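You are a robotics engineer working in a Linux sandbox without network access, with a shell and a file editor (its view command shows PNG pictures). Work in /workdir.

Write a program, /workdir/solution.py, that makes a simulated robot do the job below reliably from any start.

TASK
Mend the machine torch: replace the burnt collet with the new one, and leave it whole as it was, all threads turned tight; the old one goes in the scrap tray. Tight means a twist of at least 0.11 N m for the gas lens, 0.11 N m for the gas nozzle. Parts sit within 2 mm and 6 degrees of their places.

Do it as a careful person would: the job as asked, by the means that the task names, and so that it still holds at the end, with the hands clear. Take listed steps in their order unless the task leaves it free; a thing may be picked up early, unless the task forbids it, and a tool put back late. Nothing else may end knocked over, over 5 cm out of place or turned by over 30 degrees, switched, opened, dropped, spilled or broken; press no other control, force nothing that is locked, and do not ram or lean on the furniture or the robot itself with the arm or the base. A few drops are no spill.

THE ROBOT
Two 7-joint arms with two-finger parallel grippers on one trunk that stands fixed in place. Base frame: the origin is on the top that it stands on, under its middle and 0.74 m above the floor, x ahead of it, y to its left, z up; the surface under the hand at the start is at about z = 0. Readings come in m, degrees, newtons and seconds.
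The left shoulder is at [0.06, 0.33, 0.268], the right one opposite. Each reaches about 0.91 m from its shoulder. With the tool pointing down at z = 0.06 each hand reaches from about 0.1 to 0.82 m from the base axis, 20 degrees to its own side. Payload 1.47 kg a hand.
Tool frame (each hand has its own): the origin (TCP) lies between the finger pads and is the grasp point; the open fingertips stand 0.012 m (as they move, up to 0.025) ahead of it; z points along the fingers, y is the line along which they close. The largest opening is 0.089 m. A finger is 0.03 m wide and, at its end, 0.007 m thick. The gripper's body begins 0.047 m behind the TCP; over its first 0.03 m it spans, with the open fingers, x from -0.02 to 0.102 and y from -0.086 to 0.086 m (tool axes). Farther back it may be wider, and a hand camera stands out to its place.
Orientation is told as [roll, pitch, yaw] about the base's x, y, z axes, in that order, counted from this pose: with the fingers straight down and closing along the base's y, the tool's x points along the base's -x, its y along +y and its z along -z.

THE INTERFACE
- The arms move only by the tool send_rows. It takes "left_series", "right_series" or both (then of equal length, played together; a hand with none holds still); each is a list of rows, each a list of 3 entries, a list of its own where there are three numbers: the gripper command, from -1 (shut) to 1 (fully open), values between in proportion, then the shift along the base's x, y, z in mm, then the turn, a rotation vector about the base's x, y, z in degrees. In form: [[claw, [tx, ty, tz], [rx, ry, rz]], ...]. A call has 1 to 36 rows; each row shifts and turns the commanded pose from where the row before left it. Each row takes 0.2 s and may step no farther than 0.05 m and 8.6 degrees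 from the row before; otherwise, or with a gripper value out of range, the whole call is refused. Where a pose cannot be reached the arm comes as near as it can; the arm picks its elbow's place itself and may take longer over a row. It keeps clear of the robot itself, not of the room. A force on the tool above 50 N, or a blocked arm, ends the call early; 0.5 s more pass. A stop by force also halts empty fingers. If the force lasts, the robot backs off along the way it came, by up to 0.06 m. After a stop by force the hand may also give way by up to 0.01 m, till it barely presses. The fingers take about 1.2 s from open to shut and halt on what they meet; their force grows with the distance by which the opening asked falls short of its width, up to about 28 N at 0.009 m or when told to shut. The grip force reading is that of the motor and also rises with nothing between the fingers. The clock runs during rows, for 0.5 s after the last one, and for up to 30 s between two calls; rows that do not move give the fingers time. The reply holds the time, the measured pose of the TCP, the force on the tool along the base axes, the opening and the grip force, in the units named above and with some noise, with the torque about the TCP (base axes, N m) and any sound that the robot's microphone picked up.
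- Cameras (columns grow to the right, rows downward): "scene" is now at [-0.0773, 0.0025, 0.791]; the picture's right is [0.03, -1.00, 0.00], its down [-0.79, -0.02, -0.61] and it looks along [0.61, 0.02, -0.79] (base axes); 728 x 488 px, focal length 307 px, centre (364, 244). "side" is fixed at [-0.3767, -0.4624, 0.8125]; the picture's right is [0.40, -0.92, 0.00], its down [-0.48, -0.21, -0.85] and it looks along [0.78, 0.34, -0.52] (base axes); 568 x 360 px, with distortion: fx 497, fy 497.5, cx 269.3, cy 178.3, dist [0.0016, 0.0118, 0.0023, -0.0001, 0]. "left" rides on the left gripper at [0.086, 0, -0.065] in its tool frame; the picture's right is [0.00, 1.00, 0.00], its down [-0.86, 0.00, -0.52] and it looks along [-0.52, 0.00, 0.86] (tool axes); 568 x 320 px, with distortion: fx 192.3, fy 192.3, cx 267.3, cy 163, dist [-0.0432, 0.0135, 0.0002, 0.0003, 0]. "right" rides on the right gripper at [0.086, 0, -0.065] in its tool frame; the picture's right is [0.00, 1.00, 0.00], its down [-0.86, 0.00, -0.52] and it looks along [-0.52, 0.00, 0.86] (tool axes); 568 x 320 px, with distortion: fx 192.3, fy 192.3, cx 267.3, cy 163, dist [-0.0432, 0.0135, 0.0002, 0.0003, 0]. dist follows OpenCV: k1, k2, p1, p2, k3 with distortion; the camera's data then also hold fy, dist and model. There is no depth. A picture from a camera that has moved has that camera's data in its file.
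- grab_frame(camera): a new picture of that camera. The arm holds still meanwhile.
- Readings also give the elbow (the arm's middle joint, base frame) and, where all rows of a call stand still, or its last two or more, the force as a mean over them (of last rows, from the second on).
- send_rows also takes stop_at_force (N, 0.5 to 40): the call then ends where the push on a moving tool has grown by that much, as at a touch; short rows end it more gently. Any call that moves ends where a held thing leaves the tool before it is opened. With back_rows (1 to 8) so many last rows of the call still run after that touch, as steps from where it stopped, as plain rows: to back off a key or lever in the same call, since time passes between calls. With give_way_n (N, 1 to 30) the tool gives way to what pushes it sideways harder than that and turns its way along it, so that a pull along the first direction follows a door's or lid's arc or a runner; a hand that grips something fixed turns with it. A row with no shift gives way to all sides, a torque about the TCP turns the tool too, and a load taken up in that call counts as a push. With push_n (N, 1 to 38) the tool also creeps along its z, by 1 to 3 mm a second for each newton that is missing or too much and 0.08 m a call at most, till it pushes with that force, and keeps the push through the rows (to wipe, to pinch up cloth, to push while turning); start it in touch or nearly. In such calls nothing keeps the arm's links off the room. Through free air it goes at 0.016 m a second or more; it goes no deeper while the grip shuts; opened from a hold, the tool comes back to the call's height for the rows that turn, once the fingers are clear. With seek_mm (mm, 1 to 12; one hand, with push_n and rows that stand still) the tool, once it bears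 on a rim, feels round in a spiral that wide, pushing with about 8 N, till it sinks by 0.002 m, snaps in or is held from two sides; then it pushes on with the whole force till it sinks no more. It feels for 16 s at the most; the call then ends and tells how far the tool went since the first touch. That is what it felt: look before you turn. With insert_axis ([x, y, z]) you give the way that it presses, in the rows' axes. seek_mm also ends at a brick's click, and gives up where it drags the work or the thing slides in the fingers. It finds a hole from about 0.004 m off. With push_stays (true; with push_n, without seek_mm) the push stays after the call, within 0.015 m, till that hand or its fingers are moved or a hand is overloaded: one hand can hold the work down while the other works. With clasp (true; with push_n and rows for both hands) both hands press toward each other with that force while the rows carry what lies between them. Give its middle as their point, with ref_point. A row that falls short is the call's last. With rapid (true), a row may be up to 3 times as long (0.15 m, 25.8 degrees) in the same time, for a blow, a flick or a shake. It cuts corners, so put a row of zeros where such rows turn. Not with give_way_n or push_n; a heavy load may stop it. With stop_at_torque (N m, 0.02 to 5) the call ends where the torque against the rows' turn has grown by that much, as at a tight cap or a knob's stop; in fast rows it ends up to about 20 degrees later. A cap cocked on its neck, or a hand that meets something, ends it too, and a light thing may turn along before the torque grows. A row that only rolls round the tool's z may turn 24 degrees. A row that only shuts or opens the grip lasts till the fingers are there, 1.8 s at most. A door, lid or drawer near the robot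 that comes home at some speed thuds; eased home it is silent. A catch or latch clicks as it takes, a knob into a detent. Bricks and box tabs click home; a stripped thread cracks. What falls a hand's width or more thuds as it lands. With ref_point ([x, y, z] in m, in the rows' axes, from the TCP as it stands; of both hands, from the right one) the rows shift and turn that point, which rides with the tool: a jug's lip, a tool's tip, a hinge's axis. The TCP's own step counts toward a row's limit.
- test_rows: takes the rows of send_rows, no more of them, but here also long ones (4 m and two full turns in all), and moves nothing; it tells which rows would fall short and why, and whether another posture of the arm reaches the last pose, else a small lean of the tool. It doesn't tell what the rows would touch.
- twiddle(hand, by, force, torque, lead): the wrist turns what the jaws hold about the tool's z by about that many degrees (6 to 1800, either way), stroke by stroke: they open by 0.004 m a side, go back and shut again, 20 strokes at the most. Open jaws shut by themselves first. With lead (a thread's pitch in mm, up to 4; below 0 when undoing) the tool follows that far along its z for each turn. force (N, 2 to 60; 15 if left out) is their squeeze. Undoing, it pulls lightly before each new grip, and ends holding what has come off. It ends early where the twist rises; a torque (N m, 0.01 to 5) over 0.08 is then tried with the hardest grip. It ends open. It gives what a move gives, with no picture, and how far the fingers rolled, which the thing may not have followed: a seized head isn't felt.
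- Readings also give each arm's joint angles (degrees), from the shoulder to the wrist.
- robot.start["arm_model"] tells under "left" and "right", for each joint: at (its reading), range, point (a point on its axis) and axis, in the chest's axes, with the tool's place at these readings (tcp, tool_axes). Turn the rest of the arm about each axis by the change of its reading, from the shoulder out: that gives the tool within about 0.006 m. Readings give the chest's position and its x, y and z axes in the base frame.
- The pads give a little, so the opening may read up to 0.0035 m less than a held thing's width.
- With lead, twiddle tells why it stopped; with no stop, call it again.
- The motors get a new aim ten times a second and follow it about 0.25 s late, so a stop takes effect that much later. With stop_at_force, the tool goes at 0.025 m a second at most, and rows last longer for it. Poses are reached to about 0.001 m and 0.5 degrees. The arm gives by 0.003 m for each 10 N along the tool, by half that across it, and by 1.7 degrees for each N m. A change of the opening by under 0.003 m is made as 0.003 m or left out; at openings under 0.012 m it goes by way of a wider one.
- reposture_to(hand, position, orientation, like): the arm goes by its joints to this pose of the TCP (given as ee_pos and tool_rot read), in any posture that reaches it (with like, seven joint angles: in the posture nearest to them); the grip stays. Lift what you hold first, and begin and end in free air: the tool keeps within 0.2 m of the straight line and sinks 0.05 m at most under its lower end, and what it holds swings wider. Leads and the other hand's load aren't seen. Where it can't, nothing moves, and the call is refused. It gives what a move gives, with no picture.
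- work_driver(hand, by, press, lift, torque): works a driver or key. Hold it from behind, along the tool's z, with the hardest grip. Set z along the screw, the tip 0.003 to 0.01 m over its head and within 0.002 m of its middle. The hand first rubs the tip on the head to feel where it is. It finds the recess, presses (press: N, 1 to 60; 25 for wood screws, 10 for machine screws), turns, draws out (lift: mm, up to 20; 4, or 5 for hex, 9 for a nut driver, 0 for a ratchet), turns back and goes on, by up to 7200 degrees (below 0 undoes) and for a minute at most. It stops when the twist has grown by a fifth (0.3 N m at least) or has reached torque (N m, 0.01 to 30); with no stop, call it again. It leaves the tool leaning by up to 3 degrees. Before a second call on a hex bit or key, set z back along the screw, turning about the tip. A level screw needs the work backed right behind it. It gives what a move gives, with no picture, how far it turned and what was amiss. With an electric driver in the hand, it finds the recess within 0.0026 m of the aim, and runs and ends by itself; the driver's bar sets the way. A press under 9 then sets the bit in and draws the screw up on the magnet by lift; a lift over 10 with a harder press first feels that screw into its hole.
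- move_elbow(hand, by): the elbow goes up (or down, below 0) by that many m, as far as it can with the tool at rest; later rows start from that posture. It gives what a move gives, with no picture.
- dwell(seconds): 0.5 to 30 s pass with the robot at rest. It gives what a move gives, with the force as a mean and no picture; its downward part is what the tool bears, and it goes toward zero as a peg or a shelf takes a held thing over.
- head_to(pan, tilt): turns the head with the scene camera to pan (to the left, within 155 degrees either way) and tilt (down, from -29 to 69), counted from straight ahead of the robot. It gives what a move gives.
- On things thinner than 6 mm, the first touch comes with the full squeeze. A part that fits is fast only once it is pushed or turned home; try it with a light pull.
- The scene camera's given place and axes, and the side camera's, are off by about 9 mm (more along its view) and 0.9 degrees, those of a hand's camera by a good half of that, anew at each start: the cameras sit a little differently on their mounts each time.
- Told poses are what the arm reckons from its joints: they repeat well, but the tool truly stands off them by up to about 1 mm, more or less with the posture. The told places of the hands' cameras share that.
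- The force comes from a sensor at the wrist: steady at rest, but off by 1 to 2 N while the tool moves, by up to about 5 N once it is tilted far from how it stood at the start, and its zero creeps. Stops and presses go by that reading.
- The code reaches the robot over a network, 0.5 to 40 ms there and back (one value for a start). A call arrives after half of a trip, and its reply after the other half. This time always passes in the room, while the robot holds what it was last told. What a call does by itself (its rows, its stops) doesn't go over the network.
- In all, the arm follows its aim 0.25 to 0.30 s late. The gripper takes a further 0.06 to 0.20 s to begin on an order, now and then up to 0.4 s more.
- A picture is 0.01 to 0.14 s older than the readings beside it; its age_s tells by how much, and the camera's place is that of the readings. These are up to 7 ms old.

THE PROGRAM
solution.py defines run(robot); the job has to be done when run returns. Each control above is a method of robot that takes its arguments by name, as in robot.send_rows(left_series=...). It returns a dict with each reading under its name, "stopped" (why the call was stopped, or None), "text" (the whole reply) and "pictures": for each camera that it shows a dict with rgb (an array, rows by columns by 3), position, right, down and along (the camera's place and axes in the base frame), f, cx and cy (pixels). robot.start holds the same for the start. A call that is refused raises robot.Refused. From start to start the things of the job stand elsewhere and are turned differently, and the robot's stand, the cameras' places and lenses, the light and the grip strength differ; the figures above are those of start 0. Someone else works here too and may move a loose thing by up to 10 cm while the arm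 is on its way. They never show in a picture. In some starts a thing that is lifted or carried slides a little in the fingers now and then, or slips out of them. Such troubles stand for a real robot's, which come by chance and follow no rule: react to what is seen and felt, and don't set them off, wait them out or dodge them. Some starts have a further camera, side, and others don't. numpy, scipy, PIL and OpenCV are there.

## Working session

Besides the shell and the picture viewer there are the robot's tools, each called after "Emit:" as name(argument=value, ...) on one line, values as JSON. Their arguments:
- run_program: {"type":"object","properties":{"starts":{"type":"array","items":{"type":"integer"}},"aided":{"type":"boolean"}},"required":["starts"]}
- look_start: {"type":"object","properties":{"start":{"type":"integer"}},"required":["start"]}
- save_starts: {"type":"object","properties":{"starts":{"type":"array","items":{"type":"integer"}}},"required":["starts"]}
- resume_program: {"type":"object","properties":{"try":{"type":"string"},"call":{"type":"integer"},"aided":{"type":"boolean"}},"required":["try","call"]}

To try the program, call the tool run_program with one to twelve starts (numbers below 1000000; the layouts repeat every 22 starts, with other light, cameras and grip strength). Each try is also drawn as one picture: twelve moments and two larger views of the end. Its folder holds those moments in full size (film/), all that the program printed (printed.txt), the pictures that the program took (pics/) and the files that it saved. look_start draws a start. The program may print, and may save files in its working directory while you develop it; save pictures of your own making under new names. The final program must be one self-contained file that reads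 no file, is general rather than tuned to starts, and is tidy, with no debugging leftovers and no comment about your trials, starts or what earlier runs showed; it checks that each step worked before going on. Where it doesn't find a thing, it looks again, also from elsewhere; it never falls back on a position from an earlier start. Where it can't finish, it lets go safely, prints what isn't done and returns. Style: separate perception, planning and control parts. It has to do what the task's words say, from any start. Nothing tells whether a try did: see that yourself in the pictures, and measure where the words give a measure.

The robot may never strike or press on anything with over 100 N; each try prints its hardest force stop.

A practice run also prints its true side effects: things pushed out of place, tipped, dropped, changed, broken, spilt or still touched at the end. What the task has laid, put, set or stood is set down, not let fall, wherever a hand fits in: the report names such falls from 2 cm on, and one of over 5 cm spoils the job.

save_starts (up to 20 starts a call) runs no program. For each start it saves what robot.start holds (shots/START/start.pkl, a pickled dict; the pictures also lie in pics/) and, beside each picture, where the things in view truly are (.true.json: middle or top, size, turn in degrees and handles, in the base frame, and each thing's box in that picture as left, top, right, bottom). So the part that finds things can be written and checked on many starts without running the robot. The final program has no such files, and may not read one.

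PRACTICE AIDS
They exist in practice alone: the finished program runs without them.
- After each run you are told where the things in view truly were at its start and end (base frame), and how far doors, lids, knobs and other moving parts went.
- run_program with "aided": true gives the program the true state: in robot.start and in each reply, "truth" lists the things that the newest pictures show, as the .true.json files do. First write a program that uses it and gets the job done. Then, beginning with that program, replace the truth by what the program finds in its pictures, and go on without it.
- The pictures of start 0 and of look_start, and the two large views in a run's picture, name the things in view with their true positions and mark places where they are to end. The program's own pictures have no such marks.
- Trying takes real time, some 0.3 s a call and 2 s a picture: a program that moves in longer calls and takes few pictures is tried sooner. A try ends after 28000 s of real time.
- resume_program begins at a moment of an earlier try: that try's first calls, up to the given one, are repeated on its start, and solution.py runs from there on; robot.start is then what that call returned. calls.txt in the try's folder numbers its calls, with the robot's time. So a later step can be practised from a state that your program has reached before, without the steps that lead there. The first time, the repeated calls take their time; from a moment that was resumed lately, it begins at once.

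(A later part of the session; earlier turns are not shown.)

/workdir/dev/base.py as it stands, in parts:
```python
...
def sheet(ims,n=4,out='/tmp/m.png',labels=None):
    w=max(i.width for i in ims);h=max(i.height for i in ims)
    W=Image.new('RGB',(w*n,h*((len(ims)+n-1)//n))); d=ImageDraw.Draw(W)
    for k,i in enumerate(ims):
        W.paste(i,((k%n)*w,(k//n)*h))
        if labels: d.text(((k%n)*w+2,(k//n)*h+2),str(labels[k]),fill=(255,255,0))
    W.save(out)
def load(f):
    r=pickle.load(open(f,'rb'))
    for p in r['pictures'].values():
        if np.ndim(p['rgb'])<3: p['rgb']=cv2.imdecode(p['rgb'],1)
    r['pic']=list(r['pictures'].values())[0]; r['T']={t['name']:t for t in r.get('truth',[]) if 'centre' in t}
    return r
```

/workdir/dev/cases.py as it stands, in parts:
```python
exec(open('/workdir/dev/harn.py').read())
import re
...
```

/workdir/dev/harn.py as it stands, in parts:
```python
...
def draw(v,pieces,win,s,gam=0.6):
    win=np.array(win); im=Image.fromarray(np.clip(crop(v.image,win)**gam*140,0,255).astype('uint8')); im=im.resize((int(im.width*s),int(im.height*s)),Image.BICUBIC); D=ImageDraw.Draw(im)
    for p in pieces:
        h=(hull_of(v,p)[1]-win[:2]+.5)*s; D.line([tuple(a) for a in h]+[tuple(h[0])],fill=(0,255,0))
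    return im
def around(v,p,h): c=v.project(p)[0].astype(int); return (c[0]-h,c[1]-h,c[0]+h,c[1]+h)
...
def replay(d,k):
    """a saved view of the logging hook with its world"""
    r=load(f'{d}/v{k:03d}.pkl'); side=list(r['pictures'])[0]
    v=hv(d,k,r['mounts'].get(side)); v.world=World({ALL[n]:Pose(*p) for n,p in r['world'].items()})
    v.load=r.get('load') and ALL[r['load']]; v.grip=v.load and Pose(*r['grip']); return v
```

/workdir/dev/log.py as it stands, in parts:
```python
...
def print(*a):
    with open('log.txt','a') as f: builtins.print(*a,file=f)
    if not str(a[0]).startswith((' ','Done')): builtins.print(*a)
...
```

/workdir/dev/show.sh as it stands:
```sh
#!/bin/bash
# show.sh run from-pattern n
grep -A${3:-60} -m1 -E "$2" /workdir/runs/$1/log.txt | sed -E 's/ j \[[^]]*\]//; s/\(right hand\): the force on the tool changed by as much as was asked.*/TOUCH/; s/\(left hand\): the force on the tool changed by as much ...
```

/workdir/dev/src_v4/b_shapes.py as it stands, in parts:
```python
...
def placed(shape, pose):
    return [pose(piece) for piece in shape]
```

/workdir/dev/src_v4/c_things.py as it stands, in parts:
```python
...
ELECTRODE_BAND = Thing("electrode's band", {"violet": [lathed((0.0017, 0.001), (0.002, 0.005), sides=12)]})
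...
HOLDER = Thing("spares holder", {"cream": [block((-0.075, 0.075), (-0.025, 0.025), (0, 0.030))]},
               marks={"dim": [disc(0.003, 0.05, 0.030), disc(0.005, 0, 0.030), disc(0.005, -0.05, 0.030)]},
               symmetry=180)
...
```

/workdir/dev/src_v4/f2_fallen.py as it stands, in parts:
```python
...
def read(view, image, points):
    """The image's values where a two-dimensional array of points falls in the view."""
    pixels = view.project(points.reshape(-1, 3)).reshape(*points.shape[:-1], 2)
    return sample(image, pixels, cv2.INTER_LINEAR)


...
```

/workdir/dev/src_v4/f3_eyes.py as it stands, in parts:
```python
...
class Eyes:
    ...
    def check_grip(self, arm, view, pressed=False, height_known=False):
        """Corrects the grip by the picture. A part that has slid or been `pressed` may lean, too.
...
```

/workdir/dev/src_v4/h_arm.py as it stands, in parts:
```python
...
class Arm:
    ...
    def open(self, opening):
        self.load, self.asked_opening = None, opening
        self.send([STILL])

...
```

```bash
cd /workdir && dev/show.sh 026_start505 "Done: unscrew the gas lens" 75 230
```

```text
Done: unscrew the gas lens.
      r approach/open 1 t 243.1 p [0.6797, -0.1449, 0.0626] e [-0.4  0.1  0.1] r [0.0, 0.0, -164.8] F [0.4, -0.2, 0.3] Tz 0.0 w 0.0245 
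      r go 11 t 245.8 p [0.5996, -0.0251, 0.1879] e [-0.6  0.1 -0.6] r [0.3, 0.1, -150.0] F [0.4, -0.4, 0.4] Tz 0.0 w 0.0245 
   v017 right approach
   * refine True torch at [ 0.6009 -0.0249  0.    ] yaw 0.0 lean 0.0 ERR [0.9 0.1] cpu 0.1
      r go 2 t 246.9 p [0.6009, -0.0246, 0.1841] e [-0.   0.3 -0.4] r [0.3, 0.0, -150.1] F [0.3, -0.6, 0.5] Tz -0.01 w 0.0245 
      r feel 9 t 249.3 p [0.601, -0.0247, 0.1489] e [ 0.1  0.2 -0.6] r [0.3, 0.0, -150.0] F [0.3, 0.0, 0.3] Tz 0.0 w 0.0245 
      r pick/shut_on 1 t 250.6 p [0.601, -0.0247, 0.1488] e [ 0.1  0.2 -0.7] r [0.2, 0.0, -150.0] F [0.4, 0.0, 0.4] Tz 0.0 w 0.0041 
      r feel 9 t 253.0 p [0.6006, -0.0248, 0.1878] e [-0.3  0.1 -0.1] r [0.2, 0.0, -150.0] F [0.4, -0.3, 0.0] Tz 0.0 w 0.0041 
      r go 2 t 253.9 p [0.6008, -0.0246, 0.206] e [-0.1  0.3  0.1] r [0.0, -0.1, -150.0] F [0.4, 0.1, -0.1] Tz -0.01 w 0.0041 
      r go 11 t 256.7 p [0.4597, -0.0209, 0.1457] e [-0.5 -0.3 -0.2] r [-0.1, -0.1, -135.1] F [0.3, -0.1, 0.0] Tz 0.0 w 0.0041 
   v018 right carry
   * check_grip None electrode at [ 0.46   -0.0205  0.0818] yaw 14.9 lean 0.1 ERR [1.1 0.5 0.3] tyaw 15.0 ttilt 0 cpu 0.1
   * refine True spares holder at [ 0.4103 -0.0203  0.    ] yaw 0.0 lean 0.0 ERR [ 0.3 -0.3  0. ] tyaw 0.0 ttilt 0 cpu 0.3
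      r go 3 t 258.3 p [0.46, -0.0205, 0.1056] e [ 0.2  0.2 -0.3] r [-0.1, -0.1, -135.1] F [0.5, 0.0, 0.3] Tz 0.0 w 0.0041 
   v019 right insert
   * check_grip None electrode at [ 0.4603 -0.0201  0.0417] yaw 14.9 lean 0.1 ERR [1.4 0.9 0.2] tyaw 15.0 ttilt 0 cpu 0.0
   * refine True spares holder at [ 0.4101 -0.0205  0.    ] yaw 0.1 lean 0.0 ERR [ 0.1 -0.5  0. ] tyaw 0.0 ttilt 0 cpu 0.3
      r go 2 t 259.6 p [0.4599, -0.0207, 0.11] e [0.2 0.1 0.1] r [-0.1, -0.1, -135.1] F [0.5, -0.1, 0.0] Tz 0.0 w 0.0041 
      r feel 14 t 261.3 p [0.4594, -0.0203, 0.0944] e [-0.3  0.5 -0. ] r [0.0, -0.1, -135.1] F [0.3, -0.5, 1.2] Tz 0.01 w 0.0041 stopped in row 6 TOUCH
      r go 2 t 262.3 p [0.4592, -0.0208, 0.1023] e [-0.5  0.  -0.1] r [-0.1, -0.1, -135.1] F [0.3, -0.2, -0.2] Tz 0.01 w 0.0041 
      r go 2 t 263.2 p [0.4592, -0.0207, 0.1063] e [-0.5  0.1 -0.1] r [-0.1, -0.1, -135.1] F [0.3, -0.2, 0.0] Tz 0.0 w 0.0041 
   v020 right insert
   * check_grip None electrode at [ 0.4595 -0.0203  0.0419] yaw 14.9 lean 0.1 ERR [1.6 1.7 0.4] tyaw 15.0 ttilt 2 cpu 0.0
   * refine True spares holder at [ 0.4102 -0.0205  0.    ] yaw 0.1 lean 0.0 ERR [ 0.2 -0.5  0. ] tyaw 0.0 ttilt 0 cpu 0.3
      r go 2 t 264.5 p [0.4602, -0.0209, 0.1101] e [ 0.4 -0.1 -0.3] r [-0.1, -0.1, -135.1] F [0.4, -0.3, -0.1] Tz 0.0 w 0.0041 
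      r feel 14 t 266.2 p [0.4604, -0.021, 0.0943] e [ 0.6 -0.2 -0. ] r [-0.1, -0.1, -135.1] F [0.5, -0.1, 1.0] Tz 0.0 w 0.0041 stopped in row 6 TOUCH
      r go 2 t 267.2 p [0.4597, -0.0209, 0.1025] e [-0.1 -0.1  0.2] r [-0.1, -0.1, -135.1] F [0.5, -0.4, -0.3] Tz 0.0 w 0.0041 
      r go 2 t 268.1 p [0.4596, -0.0213, 0.1067] e [-0.2 -0.5  0.4] r [-0.1, -0.1, -135.1] F [0.4, -0.4, -0.1] Tz 0.0 w 0.0041 
   v021 right insert
   * check_grip None electrode at [ 0.4599 -0.0209  0.0424] yaw 14.9 lean 0.1 ERR [ 2.   1.1 -0.1] tyaw 15.0 ttilt 3 cpu 0.0
   * refine True spares holder at [ 0.4102 -0.0206  0.    ] yaw 0.1 lean 0.0 ERR [ 0.2 -0.6  0. ] tyaw 0.0 ttilt 0 cpu 0.3
      r go 2 t 269.4 p [0.4595, -0.0212, 0.1102] e [-0.3 -0.3 -0.1] r [-0.1, -0.1, -135.1] F [0.5, -0.3, -0.1] Tz 0.0 w 0.0041 
      r feel 14 t 271.1 p [0.4597, -0.0206, 0.0942] e [-0.1  0.3 -0. ] r [0.0, -0.1, -135.1] F [0.9, -0.2, 0.6] Tz 0.01 w 0.0041 stopped in row 6 TOUCH
      r go 2 t 272.1 p [0.459, -0.0211, 0.1021] e [-0.8 -0.2 -0.1] r [-0.1, -0.1, -135.1] F [0.3, -0.1, -0.3] Tz 0.0 w 0.0041 
      r go 2 t 273.0 p [0.4595, -0.021, 0.1059] e [-0.3 -0.1 -0.3] r [-0.1, -0.2, -135.1] F [0.5, -0.2, -0.1] Tz 0.0 w 0.0041 
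   v022 right insert
   * check_grip None electrode at [ 0.4597 -0.0207  0.0417] yaw 14.9 lean 0.2 ERR [1.9 1.4 0.2] tyaw 15.0 ttilt 5 cpu 0.0
   * refine True spares holder at [ 0.4103 -0.0205  0.    ] yaw 0.1 lean 0.0 ERR [ 0.3 -0.5  0. ] tyaw 0.0 ttilt 0 cpu 0.3
      r go 2 t 274.3 p [0.4599, -0.0209, 0.1101] e [ 0.1  0.  -0.1] r [-0.1, -0.1, -135.1] F [0.3, -0.3, -0.3] Tz 0.0 w 0.0041 
      r feel 14 t 276.1 p [0.4599, -0.0207, 0.094] e [ 0.1  0.2 -0. ] r [0.0, -0.2, -135.1] F [0.5, -0.3, 0.7] Tz 0.0 w 0.0041 stopped in row 6 TOUCH
      r go 2 t 277.0 p [0.4593, -0.0209, 0.1017] e [-0.5  0.  -0.3] r [-0.1, -0.1, -135.1] F [0.2, -0.2, 0.0] Tz 0.0 w 0.0041 
      r go 2 t 278.0 p [0.4593, -0.0209, 0.1058] e [-0.5  0.  -0.2] r [-0.1, -0.1, -135.1] F [0.4, -0.1, 0.0] Tz 0.0 w 0.0041 
   v023 right insert
   * check_grip None electrode at [ 0.4596 -0.0205  0.0418] yaw 14.9 lean 0.1 ERR [1.7 1.5 0.3] tyaw 15.0 ttilt 6 cpu 0.0
   * refine True spares holder at [ 0.4104 -0.0206  0.    ] yaw 0.1 lean 0.0 ERR [ 0.4 -0.6  0. ] tyaw 0.0 ttilt 0 cpu 0.3
      r go 2 t 279.3 p [0.4602, -0.0209, 0.1098] e [ 0.3  0.  -0.2] r [-0.1, -0.1, -135.1] F [0.2, -0.2, -0.2] Tz 0.0 w 0.0041 
      r feel 14 t 281.0 p [0.4602, -0.0212, 0.0939] e [ 0.3 -0.3 -0. ] r [0.0, -0.1, -135.1] F [0.4, -0.2, 0.8] Tz 0.01 w 0.0041 stopped in row 6 TOUCH
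      r go 2 t 282.0 p [0.46, -0.0209, 0.102] e [0.1 0.  0.1] r [0.0, -0.1, -134.9] F [0.2, -0.1, 0.2] Tz 0.0 w 0.0041 
Trying again, since the electrode has not gone home.
      r go 7 t 283.9 p [0.4594, -0.0206, 0.1461] e [-0.5  0.3  0.2] r [0.0, -0.1, -135.0] F [0.3, 0.1, -0.1] Tz 0.01 w 0.0041 
   v024 right carry
   * check_grip None electrode at [ 0.4598 -0.0203  0.0822] yaw 15.0 lean 0.1 ERR [1.8 1.8 0.7] tyaw 15.0 ttilt 8 cpu 0.0
   * refine True spares holder at [ 0.4102 -0.0203  0.    ] yaw 0.1 lean 0.0 ERR [ 0.2 -0.3  0. ] tyaw 0.0 ttilt 0 cpu 0.3
      r go 3 t 285.5 p [0.4598, -0.0207, 0.1058] e [-0.  -0.1 -0.1] r [-0.1, -0.1, -135.0] F [0.4, -0.1, 0.2] Tz 0.01 w 0.0041 
   v025 right insert
   * check_grip None electrode at [ 0.4601 -0.0203  0.0419] yaw 15.0 lean 0.1 ERR [2.2 1.7 0.4] tyaw 15.0 ttilt 8 cpu 0.0
   * refine True spares holder at [ 0.4104 -0.0205  0.    ] yaw 0.1 lean 0.0 ERR [ 0.4 -0.5  0. ] tyaw 0.0 ttilt 0 cpu 0.3
      r go 2 t 286.8 p [0.4601, -0.0207, 0.1099] e [ 0.2  0.1 -0. ] r [0.0, -0.1, -135.0] F [0.3, 0.0, -0.1] Tz 0.01 w 0.0041 
      r feel 14 t 288.6 p [0.4601, -0.0204, 0.0937] e [ 0.2  0.4 -0. ] r [0.0, -0.1, -134.9] F [0.2, 0.4, 0.7] Tz 0.01 w 0.0041 stopped in row 6 TOUCH
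      r go 2 t 289.5 p [0.4597, -0.0211, 0.1016] e [-0.2 -0.3 -0.1] r [0.0, -0.1, -135.0] F [0.3, -0.2, 0.1] Tz 0.0 w 0.0041 
      r go 2 t 290.5 p [0.4598, -0.021, 0.1058] e [-0.1 -0.2  0.1] r [0.0, -0.1, -135.0] F [0.4, -0.3, -0.1] Tz 0.01 w 0.0041 
   v026 right insert
   * check_grip None electrode at [ 0.4602 -0.0207  0.0421] yaw 15.0 lean 0.1 ERR [2.2 2.4 0.6] tyaw 15.0 ttilt 9 cpu 0.0
   * refine True spares holder at [ 0.4104 -0.0203  0.    ] yaw 0.1 lean 0.0 ERR [ 0.4 -0.3  0. ] tyaw 0.0 ttilt 0 cpu 0.3
      r go 2 t 291.8 p [0.4595, -0.0211, 0.1097] e [-0.5 -0.4 -0. ] r [0.0, -0.1, -135.0] F [0.3, -0.1, -0.1] Tz 0.0 w 0.0041 
      r feel 14 t 293.5 p [0.4599, -0.0206, 0.0935] e [-0.1  0.1 -0. ] r [0.0, -0.1, -134.9] F [0.5, 0.2, 1.0] Tz 0.01 w 0.0041 stopped in row 6 TOUCH
      r go 2 t 294.4 p [0.4597, -0.0207, 0.1014] e [-0.3  0.  -0.1] r [-0.1, -0.1, -135.0] F [0.1, 0.0, -0.1] Tz 0.01 w 0.0041 
      r go 2 t 295.4 p [0.4598, -0.0206, 0.1056] e [-0.2  0.1  0.1] r [0.0, -0.1, -135.0] F [0.0, -0.1, 0.0] Tz 0.0 w 0.0041 
   v027 right insert
   * check_grip None electrode at [ 0.4602 -0.0203  0.0421] yaw 15.0 lean 0.1 ERR [2.2 1.8 0.6] tyaw 15.0 ttilt 10 cpu 0.0
   * refine True spares holder at [ 0.4105 -0.0204  0.    ] yaw 0.1 lean 0.0 ERR [ 0.5 -0.4  0. ] tyaw 0.0 ttilt 0 cpu 0.3
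      r go 2 t 296.7 p [0.46, -0.0208, 0.1096] e [-0.   0.   0.1] r [0.0, -0.1, -135.0] F [0.3, -0.5, -0.1] Tz 0.0 w 0.0041 
      r feel 14 t 298.5 p [0.4598, -0.0205, 0.0935] e [-0.2  0.3 -0. ] r [0.0, -0.1, -134.9] F [0.5, -0.3, 0.6] Tz 0.01 w 0.0041 stopped in row 6 TOUCH
      r go 2 t 299.4 p [0.4593, -0.0206, 0.1017] e [-0.7  0.2  0.2] r [0.0, -0.1, -135.0] F [0.3, -0.1, -0.1] Tz 0.01 w 0.0041 
      r go 2 t 300.4 p [0.4596, -0.0208, 0.1057] e [-0.4  0.   0.2] r [0.0, -0.1, -135.0] F [0.2, -0.1, 0.2] Tz 0.0 w 0.0041 
```

```bash
cd /workdir && ls runs | tr '\n' ' '; cat dev/base.py; for d in runs/02[1-6]_start*; do echo $d $(grep -c "check_grip.*electrode" $d/log.txt); done
```

```text
003_start2 004_start0 005_start0 006_start0 007_start0 008_start0 009_start0 010_start0 011_start0 012_start0 013_start0 014_start0 015_start1 015_start5 016_start5 017_start5 018_start223 018_start225 018_start226 018_start229 018_start231 018_start233 018_start234 018_start235 018_start236 018_start237 018_start239 018_start240 019_start0 020_start300 020_start301 020_start302 020_start303 020_start304 020_start305 020_start306 020_start307 020_start308 020_start309 020_start310 020_start317 021_start1 022_start396 022_start398 022_start399 022_start400 022_start401 022_start402 022_start405 022_start410 022_start411 022_start412 022_start413 022_start415 023_start399 023_start401 023_start413 023_start415 024_start500 024_start501 024_start502 024_start503 024_start504 024_start505 024_start506 024_start507 024_start508 024_start509 025_start520 025_start521 025_start522 025_start523 025_start524 025_start525 025_start526 025_start527 025_start528 025_start529 025_start530 025_start533 026_start500 026_start503 026_start505 026_start506 import pickle,glob,json,os,time
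_src=''.join(open(f).read() for f in sorted(glob.glob('/workdir/src/*.py')))
exec(compile(_src,'solution','exec'))
from PIL import Image,ImageDraw
np.set_printoptions(precision=4,suppress=True,linewidth=200)
def V(f,cal=None,own=()):
    r=pickle.load(open(f,'rb')); return View(list(r['pictures'].values())[0],cal,own)
def overlay(v,items,win=None,s=4,margin=15):
    if win is None: win=v.window([p for sh,po,_ in items for p in placed(sh,po)],margin)
    im=Image.fromarray(np.clip(crop(v.image,win)*120,0,255).astype('uint8')); im=im.resize((im.width*s,im.height*s),Image.BICUBIC); d=ImageDraw.Draw(im)
    for sh,po,hid in items:
        pts,_=outline(v,sh,po,hid)
        if len(pts):
            for u,w in (v.project(po(pts))-win[:2]+0.5)*s: d.point([u,w],fill=(0,255,0)); d.point([u-1,w],fill=(0,255,0))
    return im
def sheet(ims,n=4,out='/tmp/m.png',labels=None):
    w=max(i.width for i in ims);h=max(i.height for i in ims)
    W=Image.new('RGB',(w*n,h*((len(ims)+n-1)//n))); d=ImageDraw.Draw(W)
    for k,i in enumerate(ims):
        W.paste(i,((k%n)*w,(k//n)*h))
        if labels: d.text(((k%n)*w+2,(k//n)*h+2),str(labels[k]),fill=(255,255,0))
    W.save(out)
def load(f):
    r=pickle.load(open(f,'rb'))
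    for p in r['pictures'].values():
        if np.ndim(p['rgb'])<3: p['rgb']=cv2.imdecode(p['rgb'],1)
    r['pic']=list(r['pictures'].values())[0]; r['T']={t['name']:t for t in r.get('truth',[]) if 'centre' in t}
    return r
runs/021_start1
runs/022_start396
runs/022_start398
runs/022_start399
runs/022_start400
runs/022_start401
runs/022_start402
runs/022_start405
runs/022_start410
runs/022_start411
runs/022_start412
runs/022_start413
runs/022_start415
runs/023_start399 3
runs/023_start401 3
runs/023_start413 3
runs/023_start415 3
runs/024_start500 2
runs/024_start501 0
runs/024_start502 3
runs/024_start503 0
runs/024_start504 2
runs/024_start505 4
runs/024_start506 0
runs/024_start507 0
runs/024_start508 3
runs/024_start509 0
runs/025_start520 0
runs/025_start521 0
runs/025_start522 0
runs/025_start523 0
runs/025_start524 0
runs/025_start525 0
runs/025_start526 0
runs/025_start527 0
runs/025_start528 0
runs/025_start529 0
runs/025_start530 0
runs/025_start533 0
runs/026_start500 0
runs/026_start503 4
runs/026_start505 78
runs/026_start506 0grep: runs/021_start1/log.txt: No such file or directory
grep: runs/022_start396/log.txt: No such file or directory
grep: runs/022_start398/log.txt: No such file or directory
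grep: runs/022_start399/log.txt: No such file or directory
grep: runs/022_start400/log.txt: No such file or directory
grep: runs/022_start401/log.txt: No such file or directory
grep: runs/022_start402/log.txt: No such file or directory
grep: runs/022_start405/log.txt: No such file or directory
grep: runs/022_start410/log.txt: No such file or directory
grep: runs/022_start411/log.txt: No such file or directory
grep: runs/022_start412/log.txt: No such file or directory
grep: runs/022_start413/log.txt: No such file or directory
grep: runs/022_start415/log.txt: No such file or directory
```

```bash
cd /workdir && cat > /tmp/e1.py <<'E'
exec(open('/workdir/dev/harn.py').read())
d='/workdir/runs/026_start505'
ims=[];labs=[]
for k in (18,19,20,23,27,40):
    v=replay(d,k); pose=v.tool*v.grip
    w=around(v,pose((0,0,0.012)),30)
    ims.append(draw(v,[],w,8)); labs.append(k)
    ims.append(draw(v,placed(ELECTRODE_BAND.shape,pose)+placed(HOLDER.marks['dim'],v.world[HOLDER]),w,8)); labs.append(k)
sheet(ims,4,labels=labs)
E
python3 /tmp/e1.py
```

```text
(no output)
```

View /tmp/m.png

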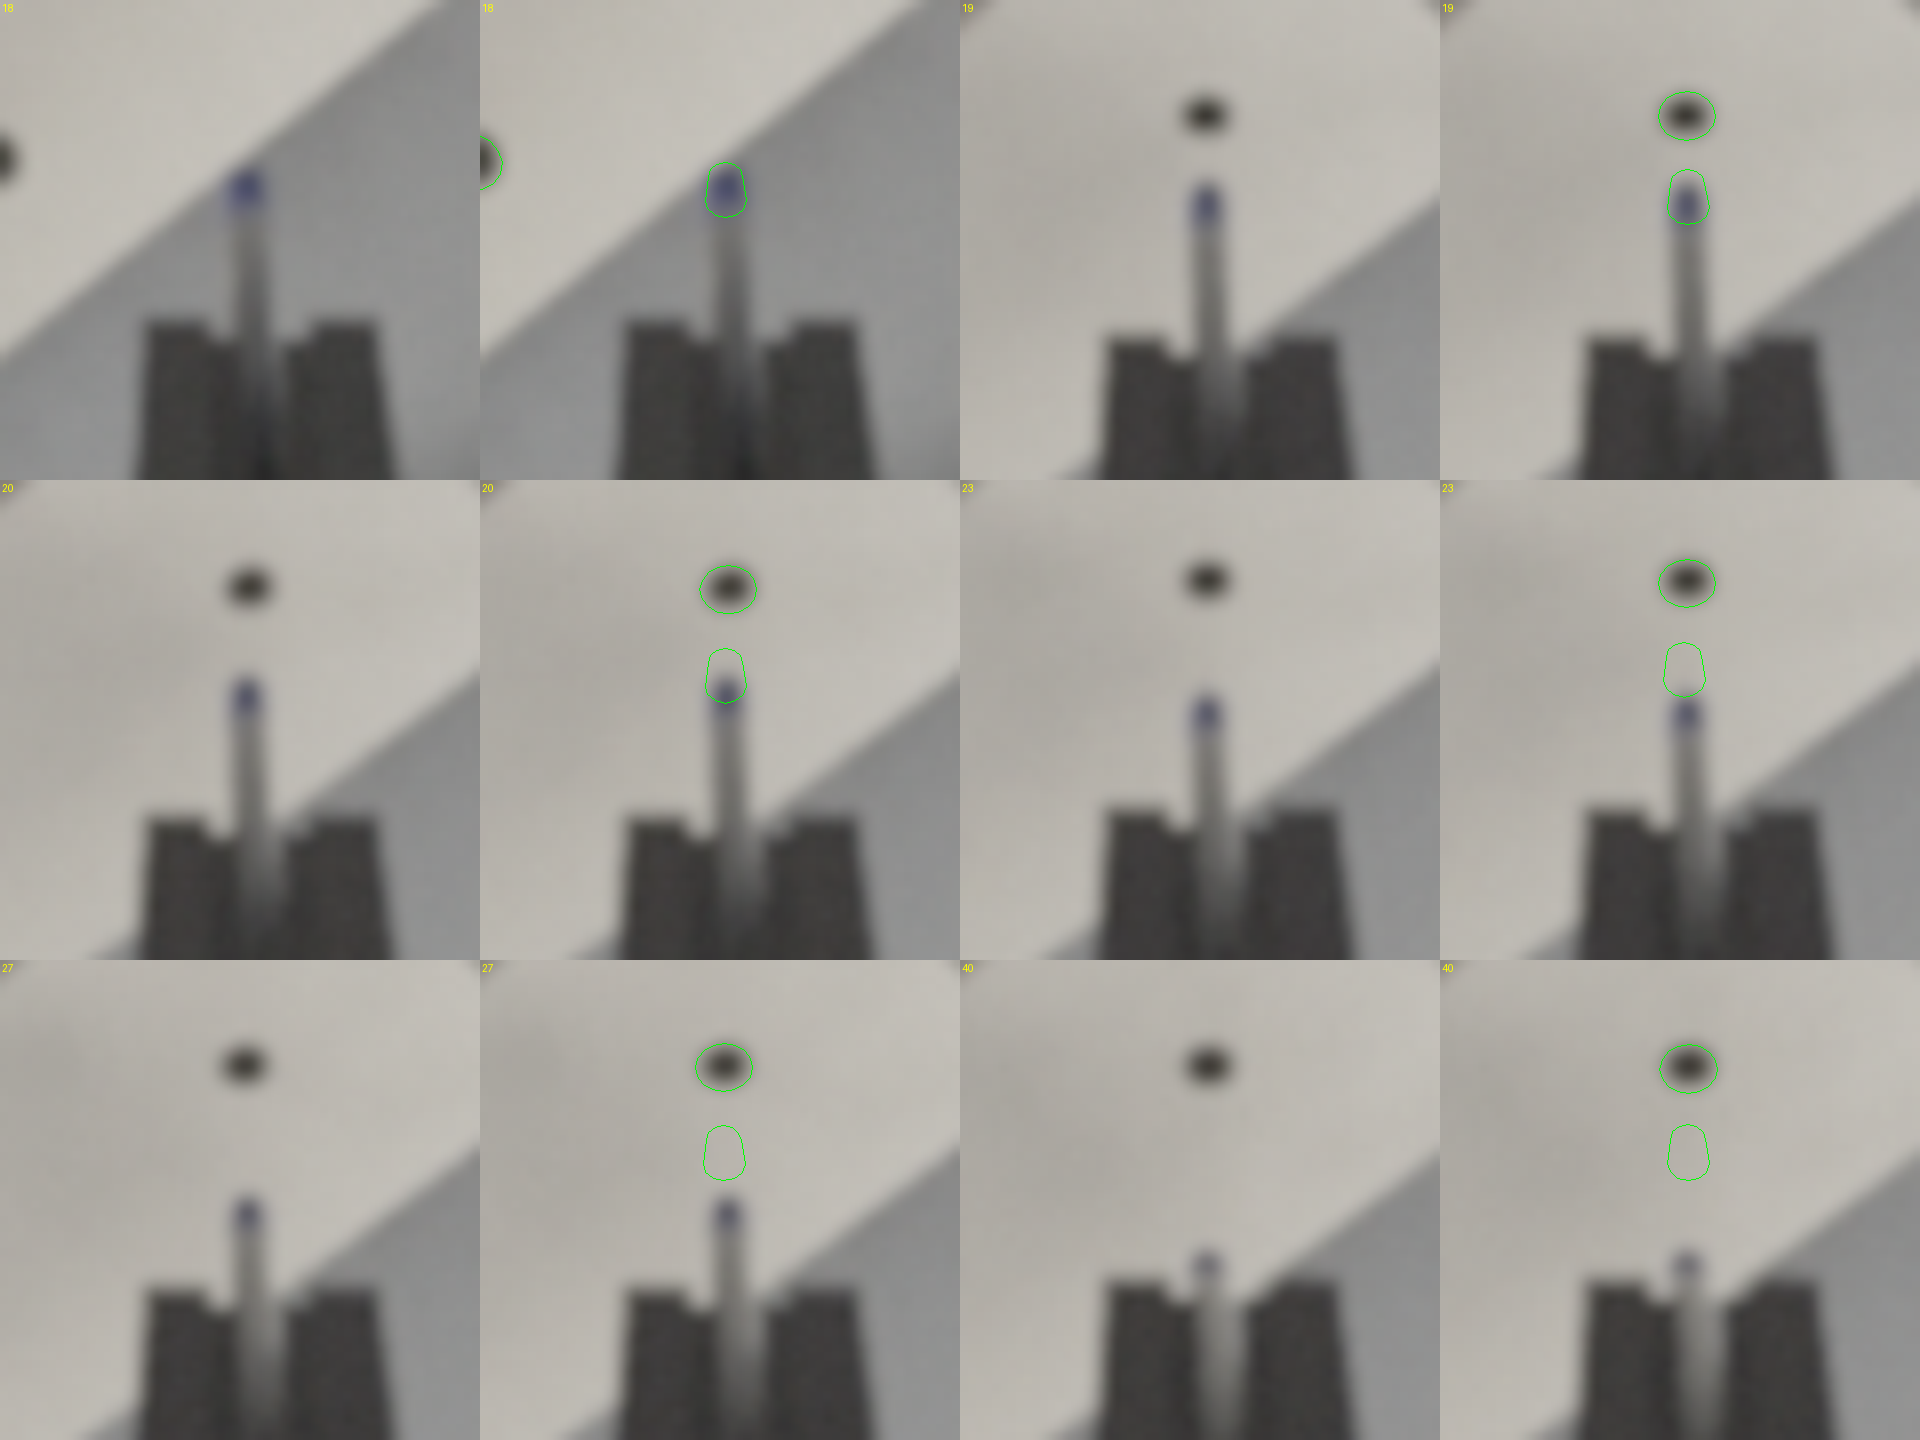

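```bash
cd /workdir && cat > /tmp/e2.py <<'E'
exec(open('/workdir/dev/harn.py').read())
out=[]
for d in sorted(glob.glob('/workdir/runs/02[1-6]_start*')):
    if '025_' in d: continue
    n=0
    for f in sorted(glob.glob(d+'/v*.pkl')):
        r=pickle.load(open(f,'rb'))
        if r.get('load')=='electrode' and 'world' in r:
            n+=1
            if n<9 or n%10==0: out.append((d,int(f[-7:-4]),r['tag']))
pickle.dump(out,open('/workdir/dev/eviews.pkl','wb')); print(len(out))
ims=[];labs=[]
for d,k,tag in out:
    v=replay(d,k); pose=v.tool*v.grip
    w=around(v,pose((0,0,0.006)),20)
    ims.append(draw(v,[],w,4)); labs.append(d[-12:].replace('_start',' ')+' %d'%k)
sheet(ims,12,labels=labs)
E
python3 /tmp/e2.py
```

```text
84
```

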